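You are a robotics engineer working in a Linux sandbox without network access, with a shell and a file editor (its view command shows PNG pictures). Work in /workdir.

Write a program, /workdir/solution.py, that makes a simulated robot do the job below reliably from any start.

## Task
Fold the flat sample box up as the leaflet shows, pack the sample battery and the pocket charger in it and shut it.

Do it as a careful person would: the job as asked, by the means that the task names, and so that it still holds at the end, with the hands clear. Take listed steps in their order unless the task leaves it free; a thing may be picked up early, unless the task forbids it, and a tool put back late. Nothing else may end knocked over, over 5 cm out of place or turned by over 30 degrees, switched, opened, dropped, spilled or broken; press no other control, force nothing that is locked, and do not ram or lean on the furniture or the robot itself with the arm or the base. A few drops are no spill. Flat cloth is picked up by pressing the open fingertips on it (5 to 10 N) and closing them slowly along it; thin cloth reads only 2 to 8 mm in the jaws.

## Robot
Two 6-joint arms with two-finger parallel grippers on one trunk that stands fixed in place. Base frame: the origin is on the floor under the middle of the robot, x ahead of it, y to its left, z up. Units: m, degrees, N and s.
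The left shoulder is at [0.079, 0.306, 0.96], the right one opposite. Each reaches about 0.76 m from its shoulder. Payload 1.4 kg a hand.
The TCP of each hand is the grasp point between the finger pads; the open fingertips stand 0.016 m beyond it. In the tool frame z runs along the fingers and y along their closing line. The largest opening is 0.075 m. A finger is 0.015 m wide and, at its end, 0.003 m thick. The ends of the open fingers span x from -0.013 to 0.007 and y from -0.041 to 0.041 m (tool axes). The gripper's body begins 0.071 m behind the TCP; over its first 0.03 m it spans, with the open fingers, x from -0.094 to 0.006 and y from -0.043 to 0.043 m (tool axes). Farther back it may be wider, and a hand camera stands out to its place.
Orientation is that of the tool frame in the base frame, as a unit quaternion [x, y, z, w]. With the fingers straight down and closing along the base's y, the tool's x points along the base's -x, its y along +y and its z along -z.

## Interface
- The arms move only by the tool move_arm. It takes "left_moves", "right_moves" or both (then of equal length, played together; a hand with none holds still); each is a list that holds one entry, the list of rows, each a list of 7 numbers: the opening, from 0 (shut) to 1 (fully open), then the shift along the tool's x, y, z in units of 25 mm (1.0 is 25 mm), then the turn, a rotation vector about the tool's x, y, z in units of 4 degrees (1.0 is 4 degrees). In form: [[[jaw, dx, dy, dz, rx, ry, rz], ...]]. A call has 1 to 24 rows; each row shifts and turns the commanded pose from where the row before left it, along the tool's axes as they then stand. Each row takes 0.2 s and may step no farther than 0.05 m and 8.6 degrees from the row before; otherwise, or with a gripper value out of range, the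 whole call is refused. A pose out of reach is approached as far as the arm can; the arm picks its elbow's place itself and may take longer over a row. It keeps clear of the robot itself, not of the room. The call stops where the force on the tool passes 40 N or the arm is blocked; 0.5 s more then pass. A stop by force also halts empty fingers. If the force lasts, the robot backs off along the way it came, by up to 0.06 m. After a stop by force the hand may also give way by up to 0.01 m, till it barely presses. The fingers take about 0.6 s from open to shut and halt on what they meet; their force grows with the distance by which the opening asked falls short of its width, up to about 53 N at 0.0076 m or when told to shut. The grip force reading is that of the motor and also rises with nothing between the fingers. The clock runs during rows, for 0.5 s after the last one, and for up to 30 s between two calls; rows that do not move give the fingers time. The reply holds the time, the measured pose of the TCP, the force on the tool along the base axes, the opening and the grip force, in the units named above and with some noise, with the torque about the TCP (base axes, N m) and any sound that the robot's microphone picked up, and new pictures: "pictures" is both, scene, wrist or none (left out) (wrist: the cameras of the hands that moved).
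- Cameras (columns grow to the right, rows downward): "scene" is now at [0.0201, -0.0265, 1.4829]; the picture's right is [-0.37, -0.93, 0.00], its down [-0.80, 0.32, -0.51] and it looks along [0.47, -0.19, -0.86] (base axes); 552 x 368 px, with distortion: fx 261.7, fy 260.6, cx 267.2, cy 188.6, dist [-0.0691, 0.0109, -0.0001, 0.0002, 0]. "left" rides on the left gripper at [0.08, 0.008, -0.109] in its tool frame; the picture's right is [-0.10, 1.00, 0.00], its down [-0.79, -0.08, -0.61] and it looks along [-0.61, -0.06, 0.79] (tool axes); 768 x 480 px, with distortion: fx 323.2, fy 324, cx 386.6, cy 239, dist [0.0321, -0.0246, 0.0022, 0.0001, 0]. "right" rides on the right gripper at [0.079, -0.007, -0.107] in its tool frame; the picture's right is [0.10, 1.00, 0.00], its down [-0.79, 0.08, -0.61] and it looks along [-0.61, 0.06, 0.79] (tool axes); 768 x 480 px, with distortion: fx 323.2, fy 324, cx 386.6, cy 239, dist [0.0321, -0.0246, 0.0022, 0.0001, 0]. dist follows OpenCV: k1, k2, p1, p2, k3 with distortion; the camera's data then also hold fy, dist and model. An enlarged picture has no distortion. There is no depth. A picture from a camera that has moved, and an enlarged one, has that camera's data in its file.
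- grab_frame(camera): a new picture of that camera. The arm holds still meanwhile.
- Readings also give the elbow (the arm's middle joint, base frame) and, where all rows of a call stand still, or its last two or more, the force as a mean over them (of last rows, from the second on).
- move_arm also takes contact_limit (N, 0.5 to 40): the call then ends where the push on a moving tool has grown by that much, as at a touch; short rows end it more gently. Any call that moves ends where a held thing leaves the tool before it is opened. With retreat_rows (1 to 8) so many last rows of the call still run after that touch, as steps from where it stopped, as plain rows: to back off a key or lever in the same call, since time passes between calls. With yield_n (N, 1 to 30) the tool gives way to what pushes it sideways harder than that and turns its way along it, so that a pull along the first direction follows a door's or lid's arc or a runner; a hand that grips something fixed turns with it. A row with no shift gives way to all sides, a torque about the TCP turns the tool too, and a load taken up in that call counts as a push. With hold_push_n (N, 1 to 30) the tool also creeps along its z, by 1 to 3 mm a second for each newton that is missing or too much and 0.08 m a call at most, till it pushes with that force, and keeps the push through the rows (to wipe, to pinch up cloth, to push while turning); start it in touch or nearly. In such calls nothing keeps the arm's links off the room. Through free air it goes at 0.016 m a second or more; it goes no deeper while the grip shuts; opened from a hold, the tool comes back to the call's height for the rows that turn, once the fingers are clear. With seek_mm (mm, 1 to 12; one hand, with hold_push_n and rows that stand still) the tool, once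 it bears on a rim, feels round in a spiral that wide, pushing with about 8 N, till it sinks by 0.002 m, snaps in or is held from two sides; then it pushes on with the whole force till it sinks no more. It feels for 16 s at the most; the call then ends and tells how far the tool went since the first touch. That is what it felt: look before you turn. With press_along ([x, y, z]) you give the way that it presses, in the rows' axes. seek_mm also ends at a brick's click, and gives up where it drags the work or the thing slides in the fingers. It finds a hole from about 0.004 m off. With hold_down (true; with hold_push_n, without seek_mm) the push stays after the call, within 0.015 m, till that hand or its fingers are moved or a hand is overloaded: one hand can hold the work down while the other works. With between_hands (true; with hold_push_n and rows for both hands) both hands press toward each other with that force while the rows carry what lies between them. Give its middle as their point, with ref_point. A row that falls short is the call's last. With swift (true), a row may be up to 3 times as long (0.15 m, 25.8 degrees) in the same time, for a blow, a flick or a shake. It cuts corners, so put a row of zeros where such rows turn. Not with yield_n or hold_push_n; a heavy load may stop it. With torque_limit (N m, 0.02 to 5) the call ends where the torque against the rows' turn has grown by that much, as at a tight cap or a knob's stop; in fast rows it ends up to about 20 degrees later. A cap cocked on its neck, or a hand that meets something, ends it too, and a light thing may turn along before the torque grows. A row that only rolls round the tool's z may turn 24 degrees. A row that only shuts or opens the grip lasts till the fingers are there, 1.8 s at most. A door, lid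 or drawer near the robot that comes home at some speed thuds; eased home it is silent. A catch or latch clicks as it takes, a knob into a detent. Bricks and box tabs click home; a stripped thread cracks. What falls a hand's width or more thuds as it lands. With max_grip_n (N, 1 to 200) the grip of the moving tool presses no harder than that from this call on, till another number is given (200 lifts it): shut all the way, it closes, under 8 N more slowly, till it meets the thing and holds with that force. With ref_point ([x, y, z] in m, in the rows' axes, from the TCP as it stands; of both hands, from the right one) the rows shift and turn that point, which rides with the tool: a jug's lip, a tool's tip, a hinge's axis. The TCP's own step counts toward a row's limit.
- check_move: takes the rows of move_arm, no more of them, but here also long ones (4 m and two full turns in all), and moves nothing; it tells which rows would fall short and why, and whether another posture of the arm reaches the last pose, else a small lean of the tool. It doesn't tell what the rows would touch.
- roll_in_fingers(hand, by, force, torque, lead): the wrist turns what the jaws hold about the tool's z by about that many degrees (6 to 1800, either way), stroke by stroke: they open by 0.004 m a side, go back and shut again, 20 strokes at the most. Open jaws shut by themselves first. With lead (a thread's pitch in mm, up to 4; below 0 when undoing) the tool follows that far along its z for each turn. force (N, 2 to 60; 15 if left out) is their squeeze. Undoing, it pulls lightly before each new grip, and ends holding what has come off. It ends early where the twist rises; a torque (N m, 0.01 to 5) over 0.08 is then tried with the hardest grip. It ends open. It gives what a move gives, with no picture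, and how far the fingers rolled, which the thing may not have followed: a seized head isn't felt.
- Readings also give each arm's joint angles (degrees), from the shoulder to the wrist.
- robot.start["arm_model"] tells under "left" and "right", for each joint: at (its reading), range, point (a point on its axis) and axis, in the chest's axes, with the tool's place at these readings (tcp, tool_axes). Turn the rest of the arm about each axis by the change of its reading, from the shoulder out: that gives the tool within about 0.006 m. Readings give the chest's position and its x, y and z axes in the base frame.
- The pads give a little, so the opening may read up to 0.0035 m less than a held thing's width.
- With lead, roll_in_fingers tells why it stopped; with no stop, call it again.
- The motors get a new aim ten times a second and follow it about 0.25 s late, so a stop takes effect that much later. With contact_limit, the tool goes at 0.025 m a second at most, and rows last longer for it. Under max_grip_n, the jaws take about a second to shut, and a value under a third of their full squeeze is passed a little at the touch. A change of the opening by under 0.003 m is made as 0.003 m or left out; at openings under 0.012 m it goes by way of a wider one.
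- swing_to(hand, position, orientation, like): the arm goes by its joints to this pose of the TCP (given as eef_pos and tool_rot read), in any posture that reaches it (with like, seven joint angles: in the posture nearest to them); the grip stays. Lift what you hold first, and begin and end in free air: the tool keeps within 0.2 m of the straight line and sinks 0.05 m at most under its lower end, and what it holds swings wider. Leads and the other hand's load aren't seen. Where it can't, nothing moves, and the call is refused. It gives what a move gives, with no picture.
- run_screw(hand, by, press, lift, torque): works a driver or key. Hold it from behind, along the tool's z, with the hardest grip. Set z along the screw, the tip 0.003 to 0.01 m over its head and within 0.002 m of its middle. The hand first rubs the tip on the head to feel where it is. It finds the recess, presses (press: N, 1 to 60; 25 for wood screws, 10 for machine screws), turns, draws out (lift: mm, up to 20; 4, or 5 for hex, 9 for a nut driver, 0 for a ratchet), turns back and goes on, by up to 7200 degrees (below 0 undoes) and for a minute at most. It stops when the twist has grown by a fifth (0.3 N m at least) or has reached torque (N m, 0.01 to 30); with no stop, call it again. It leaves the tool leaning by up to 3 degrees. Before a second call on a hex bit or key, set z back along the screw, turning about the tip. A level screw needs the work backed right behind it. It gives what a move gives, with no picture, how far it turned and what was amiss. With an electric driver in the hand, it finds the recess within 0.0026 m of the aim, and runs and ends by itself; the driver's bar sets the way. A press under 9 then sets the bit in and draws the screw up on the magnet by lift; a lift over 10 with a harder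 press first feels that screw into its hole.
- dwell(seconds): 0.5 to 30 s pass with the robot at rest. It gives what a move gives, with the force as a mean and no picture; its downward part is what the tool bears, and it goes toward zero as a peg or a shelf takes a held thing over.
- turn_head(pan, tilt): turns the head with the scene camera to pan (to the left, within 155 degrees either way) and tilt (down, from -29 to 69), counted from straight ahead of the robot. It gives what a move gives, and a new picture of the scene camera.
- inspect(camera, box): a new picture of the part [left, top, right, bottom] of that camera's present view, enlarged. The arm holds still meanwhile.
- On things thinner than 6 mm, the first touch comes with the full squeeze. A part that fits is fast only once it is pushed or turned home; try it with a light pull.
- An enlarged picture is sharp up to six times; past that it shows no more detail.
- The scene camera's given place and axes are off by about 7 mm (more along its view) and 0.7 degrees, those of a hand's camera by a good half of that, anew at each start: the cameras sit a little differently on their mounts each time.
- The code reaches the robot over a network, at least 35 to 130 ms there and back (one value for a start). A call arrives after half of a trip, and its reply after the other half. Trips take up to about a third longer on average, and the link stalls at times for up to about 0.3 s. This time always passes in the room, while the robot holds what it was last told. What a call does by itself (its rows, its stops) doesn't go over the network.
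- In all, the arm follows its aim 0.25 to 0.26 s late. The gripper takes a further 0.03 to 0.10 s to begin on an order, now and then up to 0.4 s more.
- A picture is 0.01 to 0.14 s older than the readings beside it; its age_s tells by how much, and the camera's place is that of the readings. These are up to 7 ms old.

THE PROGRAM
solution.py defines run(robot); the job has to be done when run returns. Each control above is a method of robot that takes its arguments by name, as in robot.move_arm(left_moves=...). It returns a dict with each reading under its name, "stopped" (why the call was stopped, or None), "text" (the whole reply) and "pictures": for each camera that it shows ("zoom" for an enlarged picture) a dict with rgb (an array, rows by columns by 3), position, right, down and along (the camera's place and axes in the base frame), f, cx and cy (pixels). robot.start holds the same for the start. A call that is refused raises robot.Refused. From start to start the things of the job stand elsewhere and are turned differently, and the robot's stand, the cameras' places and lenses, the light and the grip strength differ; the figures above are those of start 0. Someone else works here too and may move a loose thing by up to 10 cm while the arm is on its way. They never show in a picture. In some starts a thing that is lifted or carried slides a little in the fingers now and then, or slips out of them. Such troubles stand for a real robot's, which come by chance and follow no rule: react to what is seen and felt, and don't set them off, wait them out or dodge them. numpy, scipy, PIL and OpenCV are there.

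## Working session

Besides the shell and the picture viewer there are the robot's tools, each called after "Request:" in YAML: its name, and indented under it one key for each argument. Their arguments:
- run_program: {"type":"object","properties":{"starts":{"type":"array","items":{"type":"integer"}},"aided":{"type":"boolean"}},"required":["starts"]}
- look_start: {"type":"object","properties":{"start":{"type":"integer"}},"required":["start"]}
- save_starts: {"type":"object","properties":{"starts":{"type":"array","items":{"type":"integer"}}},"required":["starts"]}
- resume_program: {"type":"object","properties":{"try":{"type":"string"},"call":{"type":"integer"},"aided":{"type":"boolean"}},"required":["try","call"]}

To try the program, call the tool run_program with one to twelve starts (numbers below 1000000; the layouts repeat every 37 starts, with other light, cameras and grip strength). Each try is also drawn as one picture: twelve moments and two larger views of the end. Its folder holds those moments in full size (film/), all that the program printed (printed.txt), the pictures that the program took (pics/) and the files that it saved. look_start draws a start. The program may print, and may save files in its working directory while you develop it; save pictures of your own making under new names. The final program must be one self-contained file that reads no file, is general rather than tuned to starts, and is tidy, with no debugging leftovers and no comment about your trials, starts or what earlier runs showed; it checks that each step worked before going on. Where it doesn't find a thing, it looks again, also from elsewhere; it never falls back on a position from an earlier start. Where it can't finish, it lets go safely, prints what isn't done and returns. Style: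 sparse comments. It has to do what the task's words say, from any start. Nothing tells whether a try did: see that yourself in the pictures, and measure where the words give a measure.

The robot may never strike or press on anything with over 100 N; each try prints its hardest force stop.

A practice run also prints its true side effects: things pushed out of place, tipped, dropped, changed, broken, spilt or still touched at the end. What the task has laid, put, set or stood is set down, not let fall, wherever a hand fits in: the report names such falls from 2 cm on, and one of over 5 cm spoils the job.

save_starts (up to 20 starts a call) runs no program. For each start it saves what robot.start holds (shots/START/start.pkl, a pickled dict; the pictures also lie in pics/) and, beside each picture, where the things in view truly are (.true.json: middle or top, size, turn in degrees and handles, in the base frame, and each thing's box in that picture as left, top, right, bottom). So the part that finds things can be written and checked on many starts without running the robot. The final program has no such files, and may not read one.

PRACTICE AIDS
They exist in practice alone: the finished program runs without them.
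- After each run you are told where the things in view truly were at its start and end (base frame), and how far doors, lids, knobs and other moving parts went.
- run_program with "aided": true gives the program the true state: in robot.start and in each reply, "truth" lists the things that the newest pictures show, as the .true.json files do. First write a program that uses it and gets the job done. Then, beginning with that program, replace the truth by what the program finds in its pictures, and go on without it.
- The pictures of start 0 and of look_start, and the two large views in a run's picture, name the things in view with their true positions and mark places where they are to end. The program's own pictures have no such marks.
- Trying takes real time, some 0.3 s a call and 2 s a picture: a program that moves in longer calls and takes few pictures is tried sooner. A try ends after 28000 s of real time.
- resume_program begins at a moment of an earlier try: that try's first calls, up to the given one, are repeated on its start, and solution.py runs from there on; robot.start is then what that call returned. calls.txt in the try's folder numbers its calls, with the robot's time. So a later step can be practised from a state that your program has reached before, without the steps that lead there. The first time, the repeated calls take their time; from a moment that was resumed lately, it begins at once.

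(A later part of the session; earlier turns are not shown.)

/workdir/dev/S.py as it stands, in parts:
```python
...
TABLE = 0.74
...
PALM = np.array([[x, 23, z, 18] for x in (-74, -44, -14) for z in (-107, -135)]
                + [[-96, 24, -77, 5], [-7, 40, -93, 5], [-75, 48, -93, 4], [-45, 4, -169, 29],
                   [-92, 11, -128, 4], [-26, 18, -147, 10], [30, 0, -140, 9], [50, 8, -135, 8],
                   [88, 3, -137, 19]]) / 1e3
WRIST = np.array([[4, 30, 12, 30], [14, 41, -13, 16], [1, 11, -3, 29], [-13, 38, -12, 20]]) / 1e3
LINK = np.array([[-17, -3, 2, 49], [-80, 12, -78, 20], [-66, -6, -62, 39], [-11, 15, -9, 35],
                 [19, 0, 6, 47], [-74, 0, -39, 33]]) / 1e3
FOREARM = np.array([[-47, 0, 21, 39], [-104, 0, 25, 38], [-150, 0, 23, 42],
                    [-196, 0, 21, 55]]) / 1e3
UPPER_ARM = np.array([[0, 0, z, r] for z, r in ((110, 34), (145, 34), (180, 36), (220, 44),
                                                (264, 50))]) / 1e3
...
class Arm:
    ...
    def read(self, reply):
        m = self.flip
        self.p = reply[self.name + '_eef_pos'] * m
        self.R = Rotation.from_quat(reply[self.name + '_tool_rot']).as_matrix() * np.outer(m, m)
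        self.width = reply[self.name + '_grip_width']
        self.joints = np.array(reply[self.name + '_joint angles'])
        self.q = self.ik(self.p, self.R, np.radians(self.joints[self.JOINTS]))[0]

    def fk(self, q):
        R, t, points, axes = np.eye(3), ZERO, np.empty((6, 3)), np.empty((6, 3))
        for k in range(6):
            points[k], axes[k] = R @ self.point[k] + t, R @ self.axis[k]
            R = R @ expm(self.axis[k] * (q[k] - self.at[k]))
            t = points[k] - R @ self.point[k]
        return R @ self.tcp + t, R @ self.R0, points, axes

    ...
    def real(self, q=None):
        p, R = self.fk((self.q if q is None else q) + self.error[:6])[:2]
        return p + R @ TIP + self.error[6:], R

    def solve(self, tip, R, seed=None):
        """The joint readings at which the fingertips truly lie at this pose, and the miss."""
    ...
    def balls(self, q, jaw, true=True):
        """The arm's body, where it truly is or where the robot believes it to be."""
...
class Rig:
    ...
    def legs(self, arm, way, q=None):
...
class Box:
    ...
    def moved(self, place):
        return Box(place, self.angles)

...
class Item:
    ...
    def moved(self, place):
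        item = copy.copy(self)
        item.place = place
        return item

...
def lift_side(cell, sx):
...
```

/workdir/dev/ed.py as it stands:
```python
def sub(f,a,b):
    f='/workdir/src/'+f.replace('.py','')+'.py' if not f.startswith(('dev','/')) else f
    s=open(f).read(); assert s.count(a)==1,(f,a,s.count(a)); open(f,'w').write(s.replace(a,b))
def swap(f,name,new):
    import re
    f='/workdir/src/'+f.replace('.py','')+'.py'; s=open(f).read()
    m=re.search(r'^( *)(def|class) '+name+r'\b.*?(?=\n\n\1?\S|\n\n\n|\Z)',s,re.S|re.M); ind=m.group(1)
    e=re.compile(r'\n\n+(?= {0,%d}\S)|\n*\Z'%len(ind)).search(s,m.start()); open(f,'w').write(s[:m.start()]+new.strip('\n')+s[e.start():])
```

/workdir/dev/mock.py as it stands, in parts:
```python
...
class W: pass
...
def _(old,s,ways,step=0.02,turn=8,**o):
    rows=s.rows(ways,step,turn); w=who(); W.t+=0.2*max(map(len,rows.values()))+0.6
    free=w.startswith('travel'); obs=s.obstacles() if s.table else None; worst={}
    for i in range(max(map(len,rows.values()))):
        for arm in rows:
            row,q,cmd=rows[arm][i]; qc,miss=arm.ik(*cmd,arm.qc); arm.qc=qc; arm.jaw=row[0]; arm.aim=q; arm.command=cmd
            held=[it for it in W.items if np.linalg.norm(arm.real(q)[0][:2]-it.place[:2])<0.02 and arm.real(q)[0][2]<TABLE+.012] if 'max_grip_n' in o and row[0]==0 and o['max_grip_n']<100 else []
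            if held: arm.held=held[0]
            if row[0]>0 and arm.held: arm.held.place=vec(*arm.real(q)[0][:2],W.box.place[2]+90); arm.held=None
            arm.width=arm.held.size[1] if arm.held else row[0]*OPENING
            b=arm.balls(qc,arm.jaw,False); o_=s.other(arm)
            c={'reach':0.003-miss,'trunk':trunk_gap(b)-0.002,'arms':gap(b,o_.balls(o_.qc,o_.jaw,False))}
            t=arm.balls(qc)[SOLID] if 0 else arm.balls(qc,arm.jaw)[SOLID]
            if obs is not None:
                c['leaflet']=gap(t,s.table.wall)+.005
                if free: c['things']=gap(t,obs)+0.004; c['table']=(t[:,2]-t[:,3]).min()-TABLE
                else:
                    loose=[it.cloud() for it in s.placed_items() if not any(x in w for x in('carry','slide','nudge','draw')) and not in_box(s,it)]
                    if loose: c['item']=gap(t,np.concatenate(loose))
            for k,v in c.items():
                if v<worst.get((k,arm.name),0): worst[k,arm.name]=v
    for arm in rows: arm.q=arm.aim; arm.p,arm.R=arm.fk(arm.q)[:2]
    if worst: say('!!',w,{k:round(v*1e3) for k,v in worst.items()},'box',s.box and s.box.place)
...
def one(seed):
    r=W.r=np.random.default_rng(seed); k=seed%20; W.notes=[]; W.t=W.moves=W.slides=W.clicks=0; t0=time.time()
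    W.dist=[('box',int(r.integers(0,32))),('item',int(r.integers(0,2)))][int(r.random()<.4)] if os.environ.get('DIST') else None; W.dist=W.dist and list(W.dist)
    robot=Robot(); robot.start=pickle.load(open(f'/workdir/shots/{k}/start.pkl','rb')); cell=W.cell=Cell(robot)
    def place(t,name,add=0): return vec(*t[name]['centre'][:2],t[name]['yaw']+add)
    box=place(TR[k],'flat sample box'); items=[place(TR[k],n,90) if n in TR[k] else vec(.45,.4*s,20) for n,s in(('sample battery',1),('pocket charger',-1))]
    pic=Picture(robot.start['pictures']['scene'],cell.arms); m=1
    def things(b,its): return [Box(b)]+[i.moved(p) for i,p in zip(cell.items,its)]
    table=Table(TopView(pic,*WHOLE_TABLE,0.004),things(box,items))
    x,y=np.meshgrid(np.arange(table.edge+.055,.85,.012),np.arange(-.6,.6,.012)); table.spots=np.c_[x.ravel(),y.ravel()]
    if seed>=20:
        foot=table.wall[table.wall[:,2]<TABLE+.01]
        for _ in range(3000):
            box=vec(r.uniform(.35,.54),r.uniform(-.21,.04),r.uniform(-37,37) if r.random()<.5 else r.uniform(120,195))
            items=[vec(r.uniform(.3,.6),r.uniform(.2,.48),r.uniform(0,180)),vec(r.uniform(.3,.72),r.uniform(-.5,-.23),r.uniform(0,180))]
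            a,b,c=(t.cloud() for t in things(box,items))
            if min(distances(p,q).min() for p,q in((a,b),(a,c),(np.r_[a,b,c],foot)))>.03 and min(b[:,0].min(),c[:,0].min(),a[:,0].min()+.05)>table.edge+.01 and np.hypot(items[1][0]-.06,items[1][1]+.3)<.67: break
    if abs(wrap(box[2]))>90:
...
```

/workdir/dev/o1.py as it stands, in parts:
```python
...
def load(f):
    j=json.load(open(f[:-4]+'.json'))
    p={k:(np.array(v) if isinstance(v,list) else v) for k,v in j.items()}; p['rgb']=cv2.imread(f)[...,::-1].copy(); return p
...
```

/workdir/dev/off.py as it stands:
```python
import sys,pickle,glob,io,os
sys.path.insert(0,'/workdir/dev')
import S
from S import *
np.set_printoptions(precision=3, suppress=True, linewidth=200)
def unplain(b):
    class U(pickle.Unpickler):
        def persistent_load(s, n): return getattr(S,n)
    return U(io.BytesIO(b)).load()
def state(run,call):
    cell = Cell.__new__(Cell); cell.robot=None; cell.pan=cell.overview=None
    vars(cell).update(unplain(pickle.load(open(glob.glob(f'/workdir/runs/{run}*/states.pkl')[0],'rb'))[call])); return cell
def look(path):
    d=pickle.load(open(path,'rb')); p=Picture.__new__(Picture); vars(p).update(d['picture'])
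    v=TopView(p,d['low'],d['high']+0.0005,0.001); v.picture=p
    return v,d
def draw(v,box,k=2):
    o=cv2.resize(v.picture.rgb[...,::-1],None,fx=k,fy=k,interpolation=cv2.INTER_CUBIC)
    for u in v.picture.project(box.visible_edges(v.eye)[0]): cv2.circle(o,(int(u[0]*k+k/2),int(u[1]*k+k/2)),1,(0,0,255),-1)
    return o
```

```bash
cd /workdir/dev; python3 - <<'E'
from ed import *
sub('/workdir/dev/mock.py',"    x,y=np.meshgrid(","    low=table.wall[(table.wall[:,2]<TABLE+.01)&(table.wall[:,0]<.9)&(table.wall[:,0]>table.edge+.3)]; y0=np.median(low[:,1]) if len(low) else 0; x0=np.median(low[:,0]) if len(low) else .8\n    table.wall=np.array([(x0+.45*up,y,TABLE+up,.01) for y in np.arange(y0-.2,y0+.21,.016) for up in np.arange(0,.28,.025)])\n    x,y=np.meshgrid(")
sub('/workdir/dev/mock.py',"if free: c['things']","if free and not (W.box['lid']>60 and s.box['lid']<60): c['things']")
E
mkdir -p /tmp/mk && cp S.py off.py mock.py /tmp/mk/ && sed -i "s#/workdir/dev'#/tmp/mk'#" /tmp/mk/off.py && cd /tmp/mk && export OMP_NUM_THREADS=1 OPENBLAS_NUM_THREADS=1 && (nohup nice python3 mock.py 0 2 3 4 5 6 7 8 10 12 13 14 15 16 19 $(seq 20 45) > /tmp/m1.txt 2>&1 &) ; cd /workdir; ./build ""
```

```text
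(no output)
```

Request:
run_program:
  starts: [0,9,17]
  aided: true

```text
start 0: the program ran to its end; ended at 1231 s after 506 calls; force stops 5, the hardest at 58 N; side effects: none; picture: runs/060_start0/film.png
truly, at the start (base frame, m): flat sample box middle [0.532, -0.199, 0.741], turned 30.0 degrees; sample battery middle [0.548, 0.247, 0.748], turned -120.0 degrees; flat sample box inside top [0.531, -0.197, 0.743], turned 30.0 degrees; pocket charger middle [0.454, -0.44, 0.749], turned -175.0 degrees; flat sample box left front ear middle [0.478, -0.336, 0.741], turned to -0.0 degrees (shut 90.0, open 0.0); flat sample box left side middle [0.431, -0.256, 0.741], turned to -0.0 degrees (shut 90.0, open 0.0); flat sample box lid flap middle [0.397, 0.038, 0.741], turned to -0.0 degrees (shut 90.0, open 0.0); flat sample box left back ear middle [0.385, -0.176, 0.741], turned to 0.0 degrees (shut 90.0, open 0.0)
truly, at the end (base frame, m): flat sample box middle [0.399, -0.046, 0.741], turned -11.0 degrees; sample battery middle [0.362, -0.031, 0.751], turned -10.0 degrees; flat sample box wall top middle [0.388, -0.109, 0.8], turned to 83.3 degrees (shut 90.0, open 0.0); flat sample box front wall middle [0.387, -0.112, 0.771], turned to 89.6 degrees (shut 90.0, open 0.0); flat sample box inner wall middle [0.389, -0.105, 0.772], turned to 95.9 degrees (shut 90.0, open 0.0); flat sample box lid flap middle [0.389, -0.1, 0.768], turned to 84.7 degrees (shut 90.0, open 0.0)
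truly, parts that move: flat sample box left front ear turns from 90 (shut) to 0 (open) degrees: -0 at the start, -3.6 to 150.8 on the way, 89.6 at the end; flat sample box left side turns from 90 (shut) to 0 (open) degrees: -0 at the start, -0.4 to 136.1 on the way, 90.5 at the end; flat sample box lid flap turns from 90 (shut) to 0 (open) degrees: -0 at the start, -15.3 to 112.3 on the way, 84.7 at the end; flat sample box left back ear turns from 90 (shut) to 0 (open) degrees: 0 at the start, -3.5 to 150.3 on the way, 89.5 at the end; flat sample box wall top turns from 90 (shut) to 0 (open) degrees: -0 at the start, -0 to 97.5 on the way, 83.3 at the end; flat sample box front wall turns from 90 (shut) to 0 (open) degrees: -0 at the start, -0 to 91.7 on the way, 89.6 at the end; flat sample box inner wall turns from 90 (shut) to 0 (open) degrees: -0 at the start, -0 to 101.6 on the way, 95.9 at the end; flat sample box lid turns from 90 (shut) to 0 (open) degrees: -0 at the start, -0 to 95.1 on the way, 95.1 at the end
Hitch: stopped in row 4 (left hand): the force on the tool passed its limit at 58 N (the readings are from after the stop) (forearm on the other arm); the commanded pose is now the measured one
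Hitch: stopped in row 24 (right hand): the arm was blocked; the commanded pose is now the measured one
Hitch: stopped in row 5 (left hand): the force on the tool passed its limit at 44 N (the readings are from after the stop); the commanded pose is now the measured one
Hitch: row 21 (row 21: joint 4 at its end (1 is at the shoulder); short by 0.011 m and 2.0 degrees)
The box is folded, packed and shut.
END box 0.399 -0.046 -11 err(2,-21,-0.3) S+~90 S-~90 FE+=90 FE-=90 fr=90 top=83 in=96 BE+~92 BE-~89 bk~89 lid~92 flap=85(est 70) W+~91 W-~94 506 calls

start 9: the program ran to its end; ended at 1329 s after 506 calls; force stops 0; side effects: none; picture: runs/060_start9/film.png
truly, at the start (base frame, m): flat sample box middle [0.43, 0.001, 0.741], turned 123.0 degrees; sample battery middle [0.462, 0.294, 0.748], turned -111.0 degrees; flat sample box inside top [0.429, 0.0, 0.743], turned 123.0 degrees; pocket charger middle [0.545, -0.33, 0.749], turned -55.0 degrees; flat sample box right side middle [0.367, 0.098, 0.741], turned to 0.0 degrees (shut 90.0, open 0.0); flat sample box right back ear middle [0.289, 0.047, 0.741], turned to 0.0 degrees (shut 90.0, open 0.0); flat sample box right front ear middle [0.444, 0.148, 0.741], turned to -0.0 degrees (shut 90.0, open 0.0); flat sample box back wall middle [0.35, -0.051, 0.741], turned to -0.0 degrees (shut 90.0, open 0.0); flat sample box right lid wing middle [0.215, -0.016, 0.741], turned to 0.0 degrees (shut 90.0, open 0.0); flat sample box front wall middle [0.51, 0.053, 0.741], turned to -0.0 degrees (shut 90.0, open 0.0); flat sample box lid middle [0.274, -0.101, 0.741], turned to -0.0 degrees (shut 90.0, open 0.0); flat sample box wall top middle [0.537, 0.071, 0.741], turned to -0.0 degrees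 (shut 90.0, open 0.0); flat sample box inner wall middle [0.564, 0.088, 0.741], turned to -0.0 degrees (shut 90.0, open 0.0); flat sample box left side middle [0.493, -0.096, 0.741], turned to -0.0 degrees (shut 90.0, open 0.0); flat sample box left back ear middle [0.415, -0.146, 0.741], turned to 0.0 degrees (shut 90.0, open 0.0); flat sample box lid flap middle [0.202, -0.148, 0.741], turned to -0.0 degrees (shut 90.0, open 0.0)
truly, at the end (base frame, m): flat sample box middle [0.393, 0.049, 0.741], turned 179.0 degrees; sample battery middle [0.358, 0.048, 0.751], turned 179.0 degrees; flat sample box wall top middle [0.394, 0.112, 0.8], turned to 84.3 degrees (shut 90.0, open 0.0)
truly, parts that move: flat sample box right side turns from 90 (shut) to 0 (open) degrees: 0 at the start, 0 to 134.7 on the way, 89.3 at the end; flat sample box right back ear turns from 90 (shut) to 0 (open) degrees: 0 at the start, -1.8 to 151.2 on the way, 89.4 at the end; flat sample box right front ear turns from 90 (shut) to 0 (open) degrees: -0 at the start, -1.8 to 150.4 on the way, 89.6 at the end; flat sample box back wall turns from 90 (shut) to 0 (open) degrees: -0 at the start, -0.7 to 90.4 on the way, 87.8 at the end; flat sample box right lid wing turns from 90 (shut) to 0 (open) degrees: 0 at the start, 0 to 150.1 on the way, 88.8 at the end; flat sample box front wall turns from 90 (shut) to 0 (open) degrees: -0 at the start, -0 to 91.2 on the way, 89.6 at the end; flat sample box lid turns from 90 (shut) to 0 (open) degrees: -0 at the start, -0 to 92.1 on the way, 92.1 at the end; flat sample box wall top turns from 90 (shut) to 0 (open) degrees: -0 at the start, -0.1 to 98.7 on the way, 84.3 at the end
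The box is folded, packed and shut.
END box 0.393 -0.049 1 err(10,2,-1.8) S+~90 S-~90 FE+~90 FE-=90 fr~90 top=84 in~98 BE+~90 BE-~92 bk~89 lid~91 flap~67 W+~92 W-~89 506 calls

start 17: the program ran to its end; ended at 1257 s after 524 calls; force stops 1, the hardest at 40 N; side effects: none; picture: runs/060_start17/film.png
truly, at the start (base frame, m): flat sample box middle [0.475, -0.108, 0.741], turned -2.0 degrees; sample battery middle [0.578, 0.344, 0.748], turned 70.0 degrees; flat sample box inside top [0.476, -0.106, 0.743], turned -2.0 degrees; pocket charger middle [0.712, -0.331, 0.749], turned -13.0 degrees; flat sample box left front ear middle [0.357, -0.197, 0.741], turned to -0.0 degrees (shut 90.0, open 0.0); flat sample box left side middle [0.36, -0.104, 0.741], turned to -0.0 degrees (shut 90.0, open 0.0); flat sample box front wall middle [0.472, -0.204, 0.741], turned to -0.0 degrees (shut 90.0, open 0.0); flat sample box wall top middle [0.471, -0.236, 0.741], turned to -0.0 degrees (shut 90.0, open 0.0); flat sample box inner wall middle [0.47, -0.268, 0.741], turned to -0.0 degrees (shut 90.0, open 0.0); flat sample box left back ear middle [0.363, -0.012, 0.741], turned to 0.0 degrees (shut 90.0, open 0.0); flat sample box back wall middle [0.479, -0.012, 0.741], turned to -0.0 degrees (shut 90.0, open 0.0); flat sample box right front ear middle [0.588, -0.204, 0.741], turned to -0.0 degrees (shut 90.0, open 0.0); flat sample box right side middle [0.591, -0.112, 0.741], turned to -0.0 degrees (shut 90.0, open 0.0); flat sample box left lid wing middle [0.378, 0.084, 0.741], turned to 0.0 degrees (shut 90.0, open 0.0); flat sample box lid middle [0.482, 0.078, 0.741], turned to -0.0 degrees (shut 90.0, open 0.0); flat sample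 box right back ear middle [0.594, -0.019, 0.741], turned to 0.0 degrees (shut 90.0, open 0.0)
truly, at the end (base frame, m): flat sample box middle [0.425, -0.05, 0.741], turned -65.0 degrees; sample battery middle [0.418, -0.015, 0.751], turned 115.0 degrees; flat sample box inside top [0.427, -0.05, 0.743], turned -65.0 degrees; pocket charger middle [0.712, -0.331, 0.749], turned -13.0 degrees
truly, parts that move: flat sample box left front ear turns from 90 (shut) to 0 (open) degrees: -0 at the start, -7.9 to 150.8 on the way, 89.6 at the end; flat sample box left side turns from 90 (shut) to 0 (open) degrees: -0 at the start, -0 to 137.4 on the way, 89.6 at the end; flat sample box front wall turns from 90 (shut) to 0 (open) degrees: -0 at the start, -0 to 90.8 on the way, 89.6 at the end; flat sample box wall top turns from 90 (shut) to 0 (open) degrees: -0 at the start, -0.1 to 98.2 on the way, 79.8 at the end; flat sample box inner wall turns from 90 (shut) to 0 (open) degrees: -0 at the start, -0 to 99.5 on the way, 99.4 at the end; flat sample box left back ear turns from 90 (shut) to 0 (open) degrees: 0 at the start, -7.9 to 150.6 on the way, 89 at the end; flat sample box back wall turns from 90 (shut) to 0 (open) degrees: -0 at the start, -0.6 to 74.6 on the way, 23.4 at the end; flat sample box right front ear turns from 90 (shut) to 0 (open) degrees: -0 at the start, -2.5 to 145.8 on the way, 89.6 at the end
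Hitch: stopped in row 5 (right hand): the force on the tool passed its limit at 40 N (the readings are from after the stop); the commanded pose is now the measured one
Not done: packing the charger, tucking the flap in, shutting the lid.
END box 0.425 -0.050 -65 err(5,2,0.0) S+~90 S-~90 FE+=90 FE-~90 fr~90 top~81 in~98 BE+~91 BE-~92 bk~26 lid~14 flap~65 W+~90 W-~93 524 calls
```

```bash
cd /workdir; dev/sm 060; cat /tmp/m1.txt | cut -c1-170
```

```text
## 060_start0
   [108 186s] STOPPED stopped in row 4 (left hand): the force on the tool passed its limit at 58 N (the readings are from after the stop) (forearm on the other arm); the com
   [108 186s] HITCH ('stopped in row 4 (left hand): the force on the tool passed its limit at 58 N (the readings are from after the stop) (forearm on the other arm); the com
   [111 190s] STOPPED stopped in row 2 (right hand): the force on the tool passed its limit at 40 N (the readings are from after the stop) (forearm on the other arm); the co
   [111 190s] HITCH ('stopped in row 2 (right hand): the force on the tool passed its limit at 40 N (the readings are from after the stop) (forearm on the other arm); the co
   [114 193s] HITCH ('row 1 (row 1: the arm would meet the other arm; short by 0.01 m and 0.0 degrees)',) go:335 < let_go:452 < attempt:1855
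   [117 201s] STOPPED stopped in row 24 (right hand): the arm was blocked; the commanded pose is now the measured one | t: 200.6 left_eef_pos: [0.329, 0.0235, 0.8024] left_t
   [117 201s] HITCH ('stopped in row 24 (right hand): the arm was blocked; the commanded pose is now the measured one',) go:335 < travel:414 < park:420 < attempt:1852
   [128 217s] ===== the far side  AGAIN (prev 88) after box 0.406 -0.006 -8 err(1,-24,0.3)  1s
   [150 268s] STOPPED stopped in row 5 (left hand): the force on the tool passed its limit at 44 N (the readings are from after the stop); the commanded pose is now the meas
   [150 268s] HITCH ('stopped in row 5 (left hand): the force on the tool passed its limit at 44 N (the readings are from after the stop); the commanded pose is now the meas
   [152 271s] STOPPED stopped in row 2 (right hand): the force on the tool passed its limit at 40 N (the readings are from after the stop) (forearm on the other arm); the co
   [152 271s] HITCH ('stopped in row 2 (right hand): the force on the tool passed its limit at 40 N (the readings are from after the stop) (forearm on the other arm); the co
   [153 272s] STOPPED stopped in row 4 (right hand): the force on the tool passed its limit at 40 N (the readings are from after the stop); the commanded pose is now the mea
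   [153 272s] HITCH ('stopped in row 4 (right hand): the force on the tool passed its limit at 40 N (the readings are from after the stop); the commanded pose is now the mea
   [161 287s] ===== the far side  AGAIN (prev 128) after box 0.401 -0.017 -11 err(2,-24,-0.2)  1s
   [495 1204s] HITCH ('row 21 (row 21: joint 4 at its end (1 is at the shoulder); short by 0.011 m and 2.0 degrees)',) go:335 < travel:414 < park:420 < attempt:1852
   [499 1208s] see box 0.400 -0.045 -10 err(3,-19,-0.6) TRAY BE+~92 BE-~89 bk~90 lid~85 flap=92(est 76) W+~91 W-~94 2s
   [506 1231s] see box 0.399 -0.046 -11 err(2,-21,-0.3) TRAY BE+~92 BE-~89 bk~89 lid~92 flap=85(est 70) W+~91 W-~94 2s
   last: [506 1231s] see box 0.399 -0.046 -11 err(2,-21,-0.3) TRAY BE+~92 BE-~89 bk~89 lid~92 flap=85(est 70) W+~91 W-~94 2s | moves 11
## 060_start17
   [413 1073s] ===== packing the battery  AGAIN (prev 399) after box 0.449 -0.051 6 err(4,1,-0.4) TRAY BE+~91 BE-~92 bk~26 lid~14 flap=62 W+~90 W-=90 0s
   [442 1130s] STOPPED stopped in row 5 (right hand): the force on the tool passed its limit at 40 N (the readings are from after the stop); the commanded pose is now the me
   [442 1130s] HITCH ('stopped in row 5 (right hand): the force on the tool passed its limit at 40 N (the readings are from after the stop); the commanded pose is now the me
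   [449 1139s] ===== packing the charger  AGAIN (prev 437) after box 0.425 -0.050 -65 err(5,2,0.0) TRAY BE+~91 BE-~92 bk~26 lid~14 flap~65 W+~90 W-~93 1s
   [464 1162s] ===== packing the charger  AGAIN (prev 449) after box 0.425 -0.050 -65 err(5,2,0.0) TRAY BE+~91 BE-~92 bk~26 lid~14 flap~65 W+~90 W-~93 1s
   [479 1186s] ===== packing the charger  AGAIN (prev 464) after box 0.425 -0.050 -65 err(5,2,0.0) TRAY BE+~91 BE-~92 bk~26 lid~14 flap~65 W+~90 W-~93 0s
   [494 1209s] ===== packing the charger  AGAIN (prev 479) after box 0.425 -0.050 -65 err(5,2,0.0) TRAY BE+~91 BE-~92 bk~26 lid~14 flap~65 W+~90 W-~93 0s
   [509 1233s] ===== packing the charger  AGAIN (prev 494) after box 0.425 -0.050 -65 err(5,2,0.0) TRAY BE+~91 BE-~92 bk~26 lid~14 flap~65 W+~90 W-~93 0s
   last: [524 1257s] see box 0.425 -0.050 -65 err(5,2,0.0) TRAY BE+~91 BE-~92 bk~26 lid~14 flap~65 W+~90 W-~93 0s | moves 12
## 060_start9
   [116 231s] ===== the far side  AGAIN (prev 101) after box 0.404 -0.051 -10 err(9,-2,-1.3) S+~4 1s
   [270 670s] ===== the inner wall  AGAIN (prev 237) after box 0.381 -0.000 10 err(11,-2,-0.7) S+~78 S-~76 FE+~93 FE-~96 fr~50 top~16 in=1(est 11) 3s
   last: [506 1329s] see box 0.393 -0.049 1 err(10,2,-1.8) TRAY BE+~90 BE-~92 bk~89 lid~91 flap~67 W+~92 W-~89 2s | moves 13
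0: box [ 0.532 -0.199 30.   ] edge 0.304 foot 0.73 moves 7 slides 2 t 947 cpu 90 ok
2: box [  0.42   -0.002 -11.   ] edge 0.222 foot 0.64 moves 7 slides 0 t 918 cpu 59 ok
3: box [ 0.373 -0.08  -1.   ] edge 0.216 foot 0.61 moves 8 slides 1 t 937 cpu 95 ok
4: box [ 0.418 -0.02  13.   ] edge 0.256 foot 0.64 moves 9 slides 1 t 906 cpu 93 ok
5: box [ 0.386 -0.048  0.   ] edge 0.214 foot 0.63 moves 10 slides 2 t 996 cpu 105 ok
6: box [  0.488   0.009 -10.   ] edge 0.250 foot 0.70 moves 8 slides 1 t 955 cpu 68 ok
7: box [ 0.476 -0.158 18.   ] edge 0.220 foot 0.70 moves 11 slides 1 t 957 cpu 82 ok
8: box [ 0.402  0.079 27.   ] edge 0.212 foot 0.64 moves 9 slides 1 t 969 cpu 88 ok
10: box [  0.365  -0.009 -34.   ] edge 0.214 foot 0.66 moves 7 slides 3 t 952 cpu 75 ok
12: box [  0.411   0.025 -22.   ] edge 0.272 foot 0.68 moves 10 slides 1 t 979 cpu 93 ok
13: box [ 0.362 -0.061  8.   ] edge 0.208 foot 0.67 moves 11 slides 3 t 984 cpu 104 ok
14: box [ 0.519 -0.069 21.   ] edge 0.300 foot 0.69 moves 10 slides 3 t 983 cpu 94 ok
15: box [  0.437  -0.067 -24.   ] edge 0.212 foot 0.66 moves 7 slides 1 t 935 cpu 65 ok
16: box [ 0.505  0.073 24.   ] edge 0.260 foot 0.70 moves 9 slides 1 t 923 cpu 82 ok
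19: box [ 0.51   0.026 24.   ] edge 0.260 foot 0.72 moves 11 slides 3 t 1019 cpu 79 ok
20: box [ 0.43  -0.024 -0.842] edge 0.304 foot 0.73 moves 8 slides 2 t 953 cpu 69 ok
21: box [ 0.471  0.028 -5.554] edge 0.312 foot 0.77 moves 7 slides 1 t 921 cpu 59 ok
```

```bash
cd /workdir; grep -n "STOPPED" runs/060_start0/log.txt | cut -c1-420; dev/lg 060_start0 0 190 | cut -c1-200 | grep -v STOPPED; dev/lg 060_start17 430 470 | cut -c1-330
```

```text
35:[108 186s] STOPPED stopped in row 4 (left hand): the force on the tool passed its limit at 58 N (the readings are from after the stop) (forearm on the other arm); the commanded pose is now the measured one | t: 186.4 left_eef_pos: [0.35, -0.0238, 0.7637] left_tool_rot: [0.735, 0.627, 0.201, 0.161] left_contact_force: [0.4, -0.6, 0.4] left_torque: [0.09, -0.1, -0.05] left_grip_width: 0.0 left_finger_force: 0.1 left
37:[111 190s] STOPPED stopped in row 2 (right hand): the force on the tool passed its limit at 40 N (the readings are from after the stop) (forearm on the other arm); the commanded pose is now the measured one | t: 189.7 left_eef_pos: [0.35, 0.0086, 0.7642] left_tool_rot: [0.741, 0.612, 0.254, 0.107] left_contact_force: [1.2, -3.8, -0.6] left_torque: [0.4, 0.2, 0.03] left_grip_width: 0.0 left_finger_force: 0.1 left_j
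40:[117 201s] STOPPED stopped in row 24 (right hand): the arm was blocked; the commanded pose is now the measured one | t: 200.6 left_eef_pos: [0.329, 0.0235, 0.8024] left_tool_rot: [0.745, 0.602, 0.281, 0.068] left_contact_force: [0.5, 0.1, 0.2] left_torque: [0.03, -0.02, 0.04] left_grip_width: 0.0 left_finger_force: 0.2 left_joint angles: [63.2, 42.7, 0.0, 98.6, 37.8, 123.6, -39.2] left_elbow: [0.1501, 0.1219, 1.15
50:[150 268s] STOPPED stopped in row 5 (left hand): the force on the tool passed its limit at 44 N (the readings are from after the stop); the commanded pose is now the measured one | t: 268.5 left_eef_pos: [0.3492, -0.0041, 0.7633] left_tool_rot: [0.761, 0.597, 0.192, 0.166] left_contact_force: [0.4, 1.7, 0.3] left_torque: [0.01, -0.12, -0.02] left_grip_width: 0.0 left_finger_force: 0.0 left_joint angles: [60.0, 42.
52:[152 271s] STOPPED stopped in row 2 (right hand): the force on the tool passed its limit at 40 N (the readings are from after the stop) (forearm on the other arm); the commanded pose is now the measured one | t: 270.9 left_eef_pos: [0.3475, 0.0011, 0.7617] left_tool_rot: [0.763, 0.596, 0.194, 0.156] left_contact_force: [-0.1, 0.3, 0.1] left_torque: [0.02, -0.09, 0.01] left_grip_width: 0.0 left_finger_force: 0.0 le
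54:[153 272s] STOPPED stopped in row 4 (right hand): the force on the tool passed its limit at 40 N (the readings are from after the stop); the commanded pose is now the measured one | t: 272.5 left_eef_pos: [0.3478, 0.0012, 0.7619] left_tool_rot: [0.763, 0.596, 0.195, 0.156] left_contact_force: [0.0, -0.1, -0.6] left_torque: [0.0, 0.0, 0.02] left_grip_width: 0.0 left_finger_force: 0.0 left_joint angles: [59.8, 42.4,
 > 0.532 -0.199 30 err(1,-23,-0.4) 
   [10 6s] find battery [  0.55    0.222 148.5  ] err(2,-25,-2) z0.748 tilt0
   [12 6s] find charger [ 0.453 -0.463 96.25 ] err(-1,-23,1) z0.749 tilt0
[13 6s] ===== the calibration
   [16 12s] learn left [ -3.4 -28.4  -1.4] [-3.8 -1.   2.2] mount [ 1.1 -2.6 -1.4] 1 
   [19 15s] learn left [ 1.7  2.9 -1.3] [0.3 0.1 0.2] mount [ 1.  -1.2 -1.2] 2 
   [23 23s] learn right [ -1.  -24.2   4.1] [-1.7  4.1 -1. ] mount [-10.7   1.2   6.1] 1 
   [26 26s] learn right [-3.3 -0.9 -3.8] [-0.1  0.4 -0.1] mount [-10.7   1.2   6.4] 2  > 0.532 -0.199 30 err(1,-23,-0.4) 
[28 29s] ===== the calibration
   [29 29s] find battery [  0.55    0.222 150.   ] err(2,-25,0) z0.748 tilt0
   [30 29s] find charger [ 0.453 -0.463 96.   ] err(-1,-23,1) z0.749 tilt0
   [30 29s] slide_item battery [0.508 0.344]
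   [40 60s] find battery [  0.51    0.344 150.   ] err(1,-27,-1) z0.748 tilt0
   [40 60s] slide_item charger [ 0.448 -0.496]
   [51 76s] find charger [ 0.45  -0.496 94.5  ] err(-2,-22,-0) z0.749 tilt0
   [51 76s] move_box [ 0.4   -0.053 -7.5  ] > 0.411 -0.062 -1 err(2,-24,-0.5) 
   [66 109s] find battery [  0.511   0.345 150.   ] err(2,-26,-1) z0.748 tilt0
   [67 109s] find charger [ 0.451 -0.497 94.125] err(-1,-23,-1) z0.749 tilt0
   [70 114s] learn left [-0.9 -2.   1.2] [-0.1 -0.2  0.3] mount [ 0.9 -0.6 -1.4] 3 
   [73 117s] learn left [0.4 0.1 1.8] [-0.2 -0.1 -0.2] mount [ 1.  -0.9 -1.3] 4 
   [76 121s] learn left [-0.1 -2.8  0.7] [-0.1  0.1 -0.1] mount [ 1.  -0.9 -1.3] 4 
   [80 129s] learn right [-2.3 -0.3 -0.5] [-0.2  0.1  0.3] mount [-10.7   1.2   6.1] 3 
   [83 132s] learn right [-1.7 -1.3  1.2] [0.3 0.2 0.2] mount [-10.9   1.2   6.4] 4 
   [86 136s] learn right [ 1.6  1.6 -0.1] [-0.2 -0.3  0.2] mount [-11.    1.2   6.4] 5  > 0.411 -0.062 -1 err(2,-24,-0.5) 
[88 140s] ===== the far side
   [89 140s] find battery [  0.511   0.343 150.375] err(2,-28,-1) z0.748 tilt0
   [90 140s] find charger [ 0.45  -0.497 96.   ] err(-2,-23,1) z0.749 tilt0
   [90 140s] move_box [ 0.4   -0.053 -7.5  ] > 0.401 -0.037 -6 err(1,-24,-0.2) 
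   [102 173s] find battery [  0.51    0.344 150.   ] err(1,-27,-1) z0.748 tilt0
   [103 173s] find charger [ 0.451 -0.497 96.   ] err(-1,-23,1) z0.749 tilt0
   [108 186s] HITCH ('stopped in row 4 (left hand): the force on the tool passed its limit at 58 N
   [111 190s] HITCH ('stopped in row 2 (right hand): the force on the tool passed its limit at 40 N
   [114 193s] HITCH ('row 1 (row 1: the arm would meet the other arm; short by 0.01 m and 0.0 degrees)',) go:335 < let_go:452 < attempt:1855
   [117 201s] HITCH ('stopped in row 24 (right hand): the arm was blocked; the commanded pose is now the measured one',) go:335 < travel:414 < park:420 < attempt:1852 > 0.406 -0.006 -8 err(1,-24,0.3) 
[128 217s] ===== the far side
   [129 217s] find battery [  0.51    0.344 150.   ] err(1,-27,-1) z0.748 tilt0
   [130 217s] find charger [ 0.451 -0.497 95.25 ] err(-1,-23,0) z0.749 tilt0
   [130 217s] move_box [  0.4    -0.046 -12.5  ] > 0.400 -0.018 -11 err(2,-24,-0.2) 
   [144 254s] find battery [  0.513   0.344 151.5  ] err(4,-27,0) z0.748 tilt0
   [145 254s] find charger [ 0.45  -0.497 97.   ] err(-2,-23,2) z0.749 tilt0
   [150 268s] HITCH ('stopped in row 5 (left hand): the force on the tool passed its limit at 44 N
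   [152 271s] HITCH ('stopped in row 2 (right hand): the force on the tool passed its limit at 40 N
   [153 272s] HITCH ('stopped in row 4 (right hand): the force on the tool passed its limit at 40 N > 0.401 -0.017 -11 err(2,-24,-0.2) 
[161 287s] ===== the far side
   [162 287s] find battery [  0.511   0.343 150.75 ] err(2,-28,-0) z0.748 tilt0
   [163 287s] find charger [ 0.451 -0.498 95.5  ] err(-1,-24,0) z0.749 tilt0 > 0.401 -0.017 -11 err(2,-24,-0.4) S+~74
[176 324s] ===== the near side
   [177 324s] find battery [  0.511   0.344 150.75 ] err(2,-27,-0) z0.748 tilt0
   [178 324s] find charger [ 0.451 -0.497 96.   ] err(-1,-23,1) z0.749 tilt0
   [178 324s] move_box [ 0.4   -0.071 22.5  ] > 0.399 -0.036 14 err(3,-23,0.2) S+~74
   [189 359s] find battery [  0.511   0.343 151.5  ] err(2,-28,0) z0.748 tilt0
   [190 359s] find charger [ 0.45  -0.498 95.625] err(-2,-24,1) z0.749 tilt0


   [436 1120s] find battery [ 0.425 -0.015 24.   ] err(7,0,-1) z0.751 tilt0 > 0.425 -0.050 -65 err(5,2,0.0) TRAY BE bk~26 lid~14 flap~65 W+~90 W-~93
[437 1120s] ===== packing the charger
   [438 1120s] slide_item charger [ 0.508 -0.328]
   [442 1130s] STOPPED stopped in row 5 (right hand): the force on the tool passed its limit at 40 N
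   [442 1130s] HITCH ('stopped in row 5 (right hand): the force on the tool passed its limit at 40 N > 0.425 -0.050 -65 err(5,2,0.0) TRAY BE bk~26 lid~14 flap~65 W+~90 W-~93
[449 1139s] ===== packing the charger
   [450 1139s] slide_item charger [ 0.508 -0.328] > 0.425 -0.050 -65 err(5,2,0.0) TRAY BE bk~26 lid~14 flap~65 W+~90 W-~93
[464 1162s] ===== packing the charger
   [465 1162s] slide_item charger [ 0.508 -0.328]
```

```bash
cd /workdir; dev/lg 060_start9 0 300 | cut -c1-170; ls runs/060_start0/ runs/060_start0/film | head -40 | tr '\n' ' '; sed -n 105,110p runs/060_start0/calls.txt
```

```text
 > 0.430 -0.001 57 err(11,-1,-1.1) 
   [11 9s] find battery [ 0.468 -0.296 19.625] err(6,-2,-1) z0.748 tilt0
   [13 9s] find charger [  0.558   0.325 144.5  ] err(13,-5,-0) z0.749 tilt0
[14 9s] ===== the calibration
   [17 13s] learn left [12.2 -1.1  2.4] [-2.4 -0.6  3.9] mount [-2.   4.1  6.4] 1 
   [20 16s] learn left [ 0.2 -0.9 -1.6] [-0.4 -0.6 -0.1] mount [-1.8  3.8  6.7] 2 
   [24 23s] learn right [14.8  7.1  2. ] [ 2.7  1.7 -3.8] mount [-0.  -0.6 -0.7] 1 
   [27 27s] learn right [-0.1  4.6 -4.7] [ 0.5  0.9 -0.5] mount [ 0.2 -0.9 -0.4] 2  > 0.430 -0.001 57 err(11,-1,-1.1) 
[29 31s] ===== the calibration
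   [31 31s] slide_item battery [ 0.484 -0.352]
   [42 63s] find battery [ 0.485 -0.353 18.5  ] err(5,-3,-2) z0.748 tilt0
   [42 63s] move_box [  0.415  -0.048 -15.   ] > 0.411 -0.048 2 err(10,-2,-0.7) 
   [55 92s] move_box [  0.415  -0.048 -15.   ] > 0.410 -0.050 -10 err(10,-2,-0.9) 
   [67 127s] move_box [  0.41   -0.053 -10.   ] > 0.405 -0.050 -9 err(9,-2,-1.2) 
   [83 166s] learn left [-0.8 -1.6 -2.1] [-0.1 -0.   0.1] mount [-2.   4.1  6.7] 3 
   [86 170s] learn left [-0.7 -2.3  1.2] [0.3 0.2 0.1] mount [-1.7  4.4  6.6] 4 
   [89 174s] learn left [-1.   1.8  0.1] [-0.  -0.2  0.2] mount [-1.5  4.1  6.4] 5 
   [93 182s] learn right [-1.6 -0.6 -2. ] [ 0.   0.3 -0.3] mount [-0.  -0.8 -0.7] 3 
   [96 185s] learn right [ 1.  -0.4 -1.1] [ 0.1  0.1 -0.2] mount [ 0.2 -1.1 -0.4] 4 
   [99 189s] learn right [ 0.6 -1.1  0.3] [-0.1  0.3 -0.4] mount [ 0.3 -1.  -0.5] 5  > 0.405 -0.050 -9 err(9,-2,-1.2) 
[101 193s] ===== the far side > 0.404 -0.051 -10 err(9,-2,-1.3) S+~4
[116 231s] ===== the far side > 0.404 -0.051 -10 err(9,-2,-1.5) S+~78
[131 269s] ===== the near side
   [133 269s] move_box [ 0.43  -0.048 20.   ] > 0.415 -0.044 12 err(11,-2,-1.2) S+~78
   [145 300s] move_box [ 0.43  -0.048 20.   ] > 0.418 -0.045 18 err(10,-2,-0.6) S+~78 > 0.423 -0.041 22 err(10,-1,-1.1) S+~78 S-~63
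[170 367s] ===== the near side > 0.423 -0.041 22 err(10,-1,-1.1) S+~78 S-~78
[183 409s] ===== the far front ear
   [185 409s] move_box [ 0.4   -0.048  2.5  ] > 0.394 -0.041 4 err(11,-1,-0.9) S+~78 S-~78 > 0.393 -0.047 0 err(10,-1,-0.7) S+~75 S-~78 FE+~92
[208 481s] ===== the near front ear > 0.392 -0.048 1 err(10,-2,-0.4) S+~75 S-~76 FE+~92 FE-=90(est 95)
[222 524s] ===== the front wall > 0.392 -0.048 1 err(10,-2,-0.4) S+~75 S-~76 FE+~92 FE-=90(est 95) fr=50 top=1 in=1
[237 565s] ===== the inner wall
   [239 565s] move_box [ 0.4   -0.048 12.5  ] > 0.393 -0.043 14 err(10,-2,-1.5) S+~75 S-~76 FE+~92 FE-=90(est 95) fr~50 top=1 in=1 > 0.381 -0.000 10 err(11,-2,-0.7) S+~78
[270 670s] ===== the inner wall
   [272 670s] move_box [ 0.4   -0.041 15.   ] > 0.391 -0.037 16 err(11,-2,-0.2) S+~78 S-~76 FE+~93 FE-=89(est 96) fr~50 top=19 in=1(est 11)
   [292 746s] heard click, click > 0.394 -0.038 17 err(9,-1,-0.9) TRAY
[296 758s] ===== the far back ear

runs/060_start0/: calls.txt film film.png log.txt look0007.pkl look0028.pkl look0065.pkl look0088.pkl look0101.pkl look0128.pkl look0143.pkl look0161.pkl look0176.pkl look0188.pkl look0202.pkl look0215.pkl look0229.pkl look0243.pkl look0258.pkl look0274.pkl look0284.pkl look0298.pkl look0308.pkl look0322.pkl look0332.pkl look0347.pkl look0362.pkl look0372.pkl look0386.pkl look0396.pkl look0411.pkl look0425.pkl look0437.pkl look0451.pkl look0465.pkl look0472.pkl look0499.pkl look0506.pkl pics 105 182.7 s move_arm
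106 182.7 s inspect
107 185.2 s move_arm
108 186.4 s move_arm
109 187.8 s move_arm
110 188.7 s move_arm
```

```bash
cd /workdir; cat > dev/v1.py <<'E'
from off import *
names=['finger']*22+['palm']*2*len(PALM)+['wrist']*len(WRIST)+['link']*len(LINK)+['fore']*len(FOREARM)+['upper']*len(UPPER_ARM)+['guard']*4
def pairs(a,b,n=3):
    d=np.linalg.norm(a[:,None,:3]-b[:,:3],axis=2)-a[:,3:]-b[:,3]
    return [(names[i],i,names[j],j,round(d[i,j]*1e3),a[i,:3].round(3).tolist()) for i,j in zip(*np.unravel_index(np.argsort(d.ravel())[:n],d.shape))]
for call,place in ((88,(0.402,-0.061,-6.2)),(128,(0.402,-0.042,-11.2)),(161,(0.403,-0.041,-11.2))):
    cell=state('060_start0',call); cell.box=cell.box.moved(place); print(call)
    def approach(g):
        for a,p in g.items(): a.aim=a.solve(p.tip,p.R)[0]; a.jaw=p.jaw
    cell.approach=approach; k=[0]
    def go(ways,**o):
        for a,w in ways.items():
            a.aim,a.cmd,a.jaw=list(cell.legs(a,w,a.aim))[-1]
        L,R=cell.left,cell.right; k[0]+=1
        if k[0]<3: print(' q',np.degrees(L.aim).round(),np.degrees(R.aim).round(),'\n  true',pairs(L.balls(L.aim,L.jaw),R.balls(R.aim,R.jaw),2),'\n  believed',pairs(L.balls(L.cmd,L.jaw,False),R.balls(getattr(R,'cmd',R.aim),R.jaw,False),1))
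    cell.go=go; cell.wait=lambda s:0
    lift_side(cell,1)
print(cell.left.error,cell.right.error)
E
cd dev; python3 v1.py; cd ..; python3 - <<'E'
import glob,json
for f in sorted(glob.glob('/workdir/runs/060_start0/pics/*_zoom.png'))[:60]:
    j=json.load(open(f[:-3]+'json')); 
    if 175<j.get('time_s',j.get('t',0))<275: print(f[-12:],j.get('time_s'))
E
```

```text
88
 q [ 62.  47.  98.  21. 115. -40.] [ 25.  65.  48.  64.  76. -68.] 
  true [('wrist', np.int64(52), 'upper', np.int64(69), 71, [0.278, -0.148, 0.933]), ('wrist', np.int64(52), 'upper', np.int64(70), 77, [0.278, -0.148, 0.933])] 
  believed [('link', np.int64(56), 'upper', np.int64(70), 91, [0.245, -0.05, 0.954])]
 q [ 62.  47.  98.  21. 115. -40.] [ 30.  74.  38.  70.  86. -64.] 
  true [('wrist', np.int64(52), 'upper', np.int64(69), 33, [0.278, -0.148, 0.933]), ('wrist', np.int64(52), 'upper', np.int64(70), 34, [0.278, -0.148, 0.933])] 
  believed [('link', np.int64(56), 'upper', np.int64(70), 39, [0.251, -0.048, 0.958])]
128
 q [ 60.  43. 107.  14. 113. -47.] [ 26.  64.  50.  62.  76. -62.] 
  true [('wrist', np.int64(52), 'upper', np.int64(69), 87, [0.276, -0.119, 0.936]), ('wrist', np.int64(52), 'upper', np.int64(70), 88, [0.276, -0.119, 0.936])] 
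  believed [('link', np.int64(56), 'upper', np.int64(70), 112, [0.24, -0.02, 0.956])]
 q [ 60.  43. 107.  14. 113. -47.] [ 31.  76.  34.  72.  86. -58.] 
  true [('wrist', np.int64(52), 'upper', np.int64(70), 35, [0.276, -0.119, 0.936]), ('wrist', np.int64(52), 'upper', np.int64(69), 41, [0.276, -0.119, 0.936])] 
  believed [('link', np.int64(56), 'fore', np.int64(65), 55, [0.245, -0.018, 0.961])]
161
 q [ 59.  42. 108.  13. 113. -48.] [ 26.  64.  49.  63.  76. -62.] 
  true [('wrist', np.int64(52), 'upper', np.int64(69), 89, [0.279, -0.113, 0.937]), ('wrist', np.int64(52), 'upper', np.int64(70), 89, [0.279, -0.113, 0.937])] 
  believed [('link', np.int64(56), 'upper', np.int64(70), 115, [0.241, -0.014, 0.957])]
 q [ 59.  42. 108.  13. 113. -48.] [ 31.  76.  33.  72.  86. -58.] 
  true [('wrist', np.int64(52), 'upper', np.int64(70), 35, [0.279, -0.113, 0.937]), ('wrist', np.int64(52), 'upper', np.int64(69), 43, [0.279, -0.113, 0.937])] 
  believed [('link', np.int64(56), 'fore', np.int64(65), 57, [0.246, -0.013, 0.962])]
[-0.007  0.005 -0.005 -0.047 -0.044  0.032 -0.01  -0.015  0.002] [ 0.008 -0.003  0.009  0.064  0.033  0.02   0.018 -0.022  0.   ]
```

```bash
cd /workdir; cat > dev/v2.py <<'E'
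exec(open('v1.py').read().split('for call')[0])
cell=state('060_start0',128); L,R=cell.left,cell.right
q=np.radians([60.0,42.4,107,14,113,-47]); b=L.balls(q,0); print(len(b),len(names),L.real(q)); print(L.fk(q)[2])
for i in range(48,len(b)-4): print(i,names[i],b[i])
q=np.radians([31,76,34,72,86,-58]); b=R.balls(q,1); print(R.fk(q)[2])
for i in range(52,len(b)-4): print(i,names[i],b[i])
E
cd dev; python3 v2.py; cd ..; ls runs/060_start0/film; grep -n "" runs/060_start0/calls.txt | sed -n 145,152p; cat runs/060_start0/pics/1[0-2]?_zoom.json | head -c 600
```

```text
75 75 (array([ 0.344, -0.034,  0.745]), array([[ 0.194,  0.867,  0.458],
       [ 0.981, -0.172, -0.09 ],
       [ 0.001,  0.467, -0.884]]))
[[ 0.06   0.3    0.919]
 [ 0.07   0.283  0.96 ]
 [ 0.159  0.128  1.155]
 [ 0.247 -0.024  0.975]
 [ 0.277 -0.075  0.915]
 [ 0.274 -0.044  0.873]]
48 palm [ 0.256 -0.043  0.866  0.01 ]
49 palm [0.286 0.008 0.868 0.009]
50 palm [0.285 0.029 0.86  0.008]
51 palm [0.296 0.066 0.864 0.019]
52 wrist [ 0.277 -0.118  0.938  0.03 ]
53 wrist [ 0.286 -0.135  0.916  0.016]
54 wrist [ 0.277 -0.102  0.919  0.029]
55 wrist [ 0.304 -0.117  0.925  0.02 ]
56 link [ 0.235 -0.037  0.992  0.049]
57 link [0.2   0.053 1.025 0.02 ]
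58 link [0.194 0.027 1.017 0.039]
59 link [ 0.247 -0.021  0.983  0.035]
60 link [ 0.246 -0.049  0.96   0.047]
61 link [0.209 0.014 1.032 0.033]
62 fore [ 0.231 -0.024  1.024  0.039]
63 fore [0.212 0.008 1.067 0.038]
64 fore [0.195 0.037 1.099 0.042]
65 fore [0.178 0.066 1.13  0.055]
66 upper [0.098 0.203 1.042 0.034]
67 upper [0.11  0.183 1.068 0.034]
68 upper [0.122 0.162 1.094 0.036]
69 upper [0.135 0.139 1.123 0.044]
70 upper [0.151 0.113 1.156 0.05 ]
[[ 0.06  -0.3    0.919]
 [ 0.077 -0.29   0.96 ]
 [ 0.297 -0.158  1.024]
 [ 0.512 -0.029  0.996]
 [ 0.543 -0.01   0.921]
 [ 0.507 -0.029  0.887]]
52 wrist [ 0.529 -0.05   0.909  0.03 ]
53 wrist [ 0.528 -0.064  0.935  0.016]
54 wrist [ 0.545 -0.038  0.922  0.029]
55 wrist [ 0.516 -0.039  0.935  0.02 ]
56 link [ 0.525 -0.052  0.979  0.049]
57 link [ 0.579 -0.001  0.908  0.02 ]
58 link [ 0.577 -0.024  0.924  0.039]
59 link [ 0.526 -0.031  0.984  0.035]
60 link [ 0.523 -0.05   1.015  0.047]
61 link [ 0.553 -0.031  0.918  0.033]
62 fore [ 0.489 -0.071  1.022  0.039]
63 fore [ 0.441 -0.1    1.033  0.038]
64 fore [ 0.402 -0.124  1.036  0.042]
65 fore [ 0.363 -0.148  1.039  0.055]
66 upper [ 0.186 -0.256  0.987  0.034]
67 upper [ 0.215 -0.238  0.996  0.034]
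68 upper [ 0.243 -0.221  1.004  0.036]
69 upper [ 0.277 -0.2    1.014  0.044]
70 upper [ 0.313 -0.178  1.025  0.05 ]
00_0s.png
01_52s.png
02_94s.png
03_136s.png
04_204s.png
05_300s.png
06_378s.png
07_524s.png
08_740s.png
09_921s.png
10_1088s.png
11_1231s.png
145:145 254.8 s inspect
146:146 259.8 s move_arm
147:147 264.6 s move_arm
148:148 264.7 s inspect
149:149 267.1 s move_arm
150:150 268.5 s move_arm
151:151 269.9 s move_arm
152:152 270.9 s move_arm
{"position": [0.0248, 0.0001, 1.4825], "right": [-0.0001, -1.0, 0.0], "down": [-0.8659, 0.0, -0.5002], "along": [0.5002, 0.0, -0.8659], "f": 689.4, "cx": 246.5, "cy": 164.6, "age_s": 0.026}{"position": [0.0247, -0.0, 1.4825], "right": [-0.0001, -1.0, 0.0], "down": [-0.8659, 0.0001, -0.5003], "along": [0.5003, 0.0, -0.8659], "f": 689.4, "cx": 246.5, "cy": 164.6, "age_s": 0.028}{"position": [0.0248, -0.0, 1.4825], "right": [-0.0001, -1.0, 0.0], "down": [-0.8659, 0.0001, -0.5003], "along": [0.5003, 0.0, -0.8659], "f": 1480.8, "cx": 865.5, "cy": 262.3, "age_s": 0.021}{"position": [0.0248, -0.0, 1.
```

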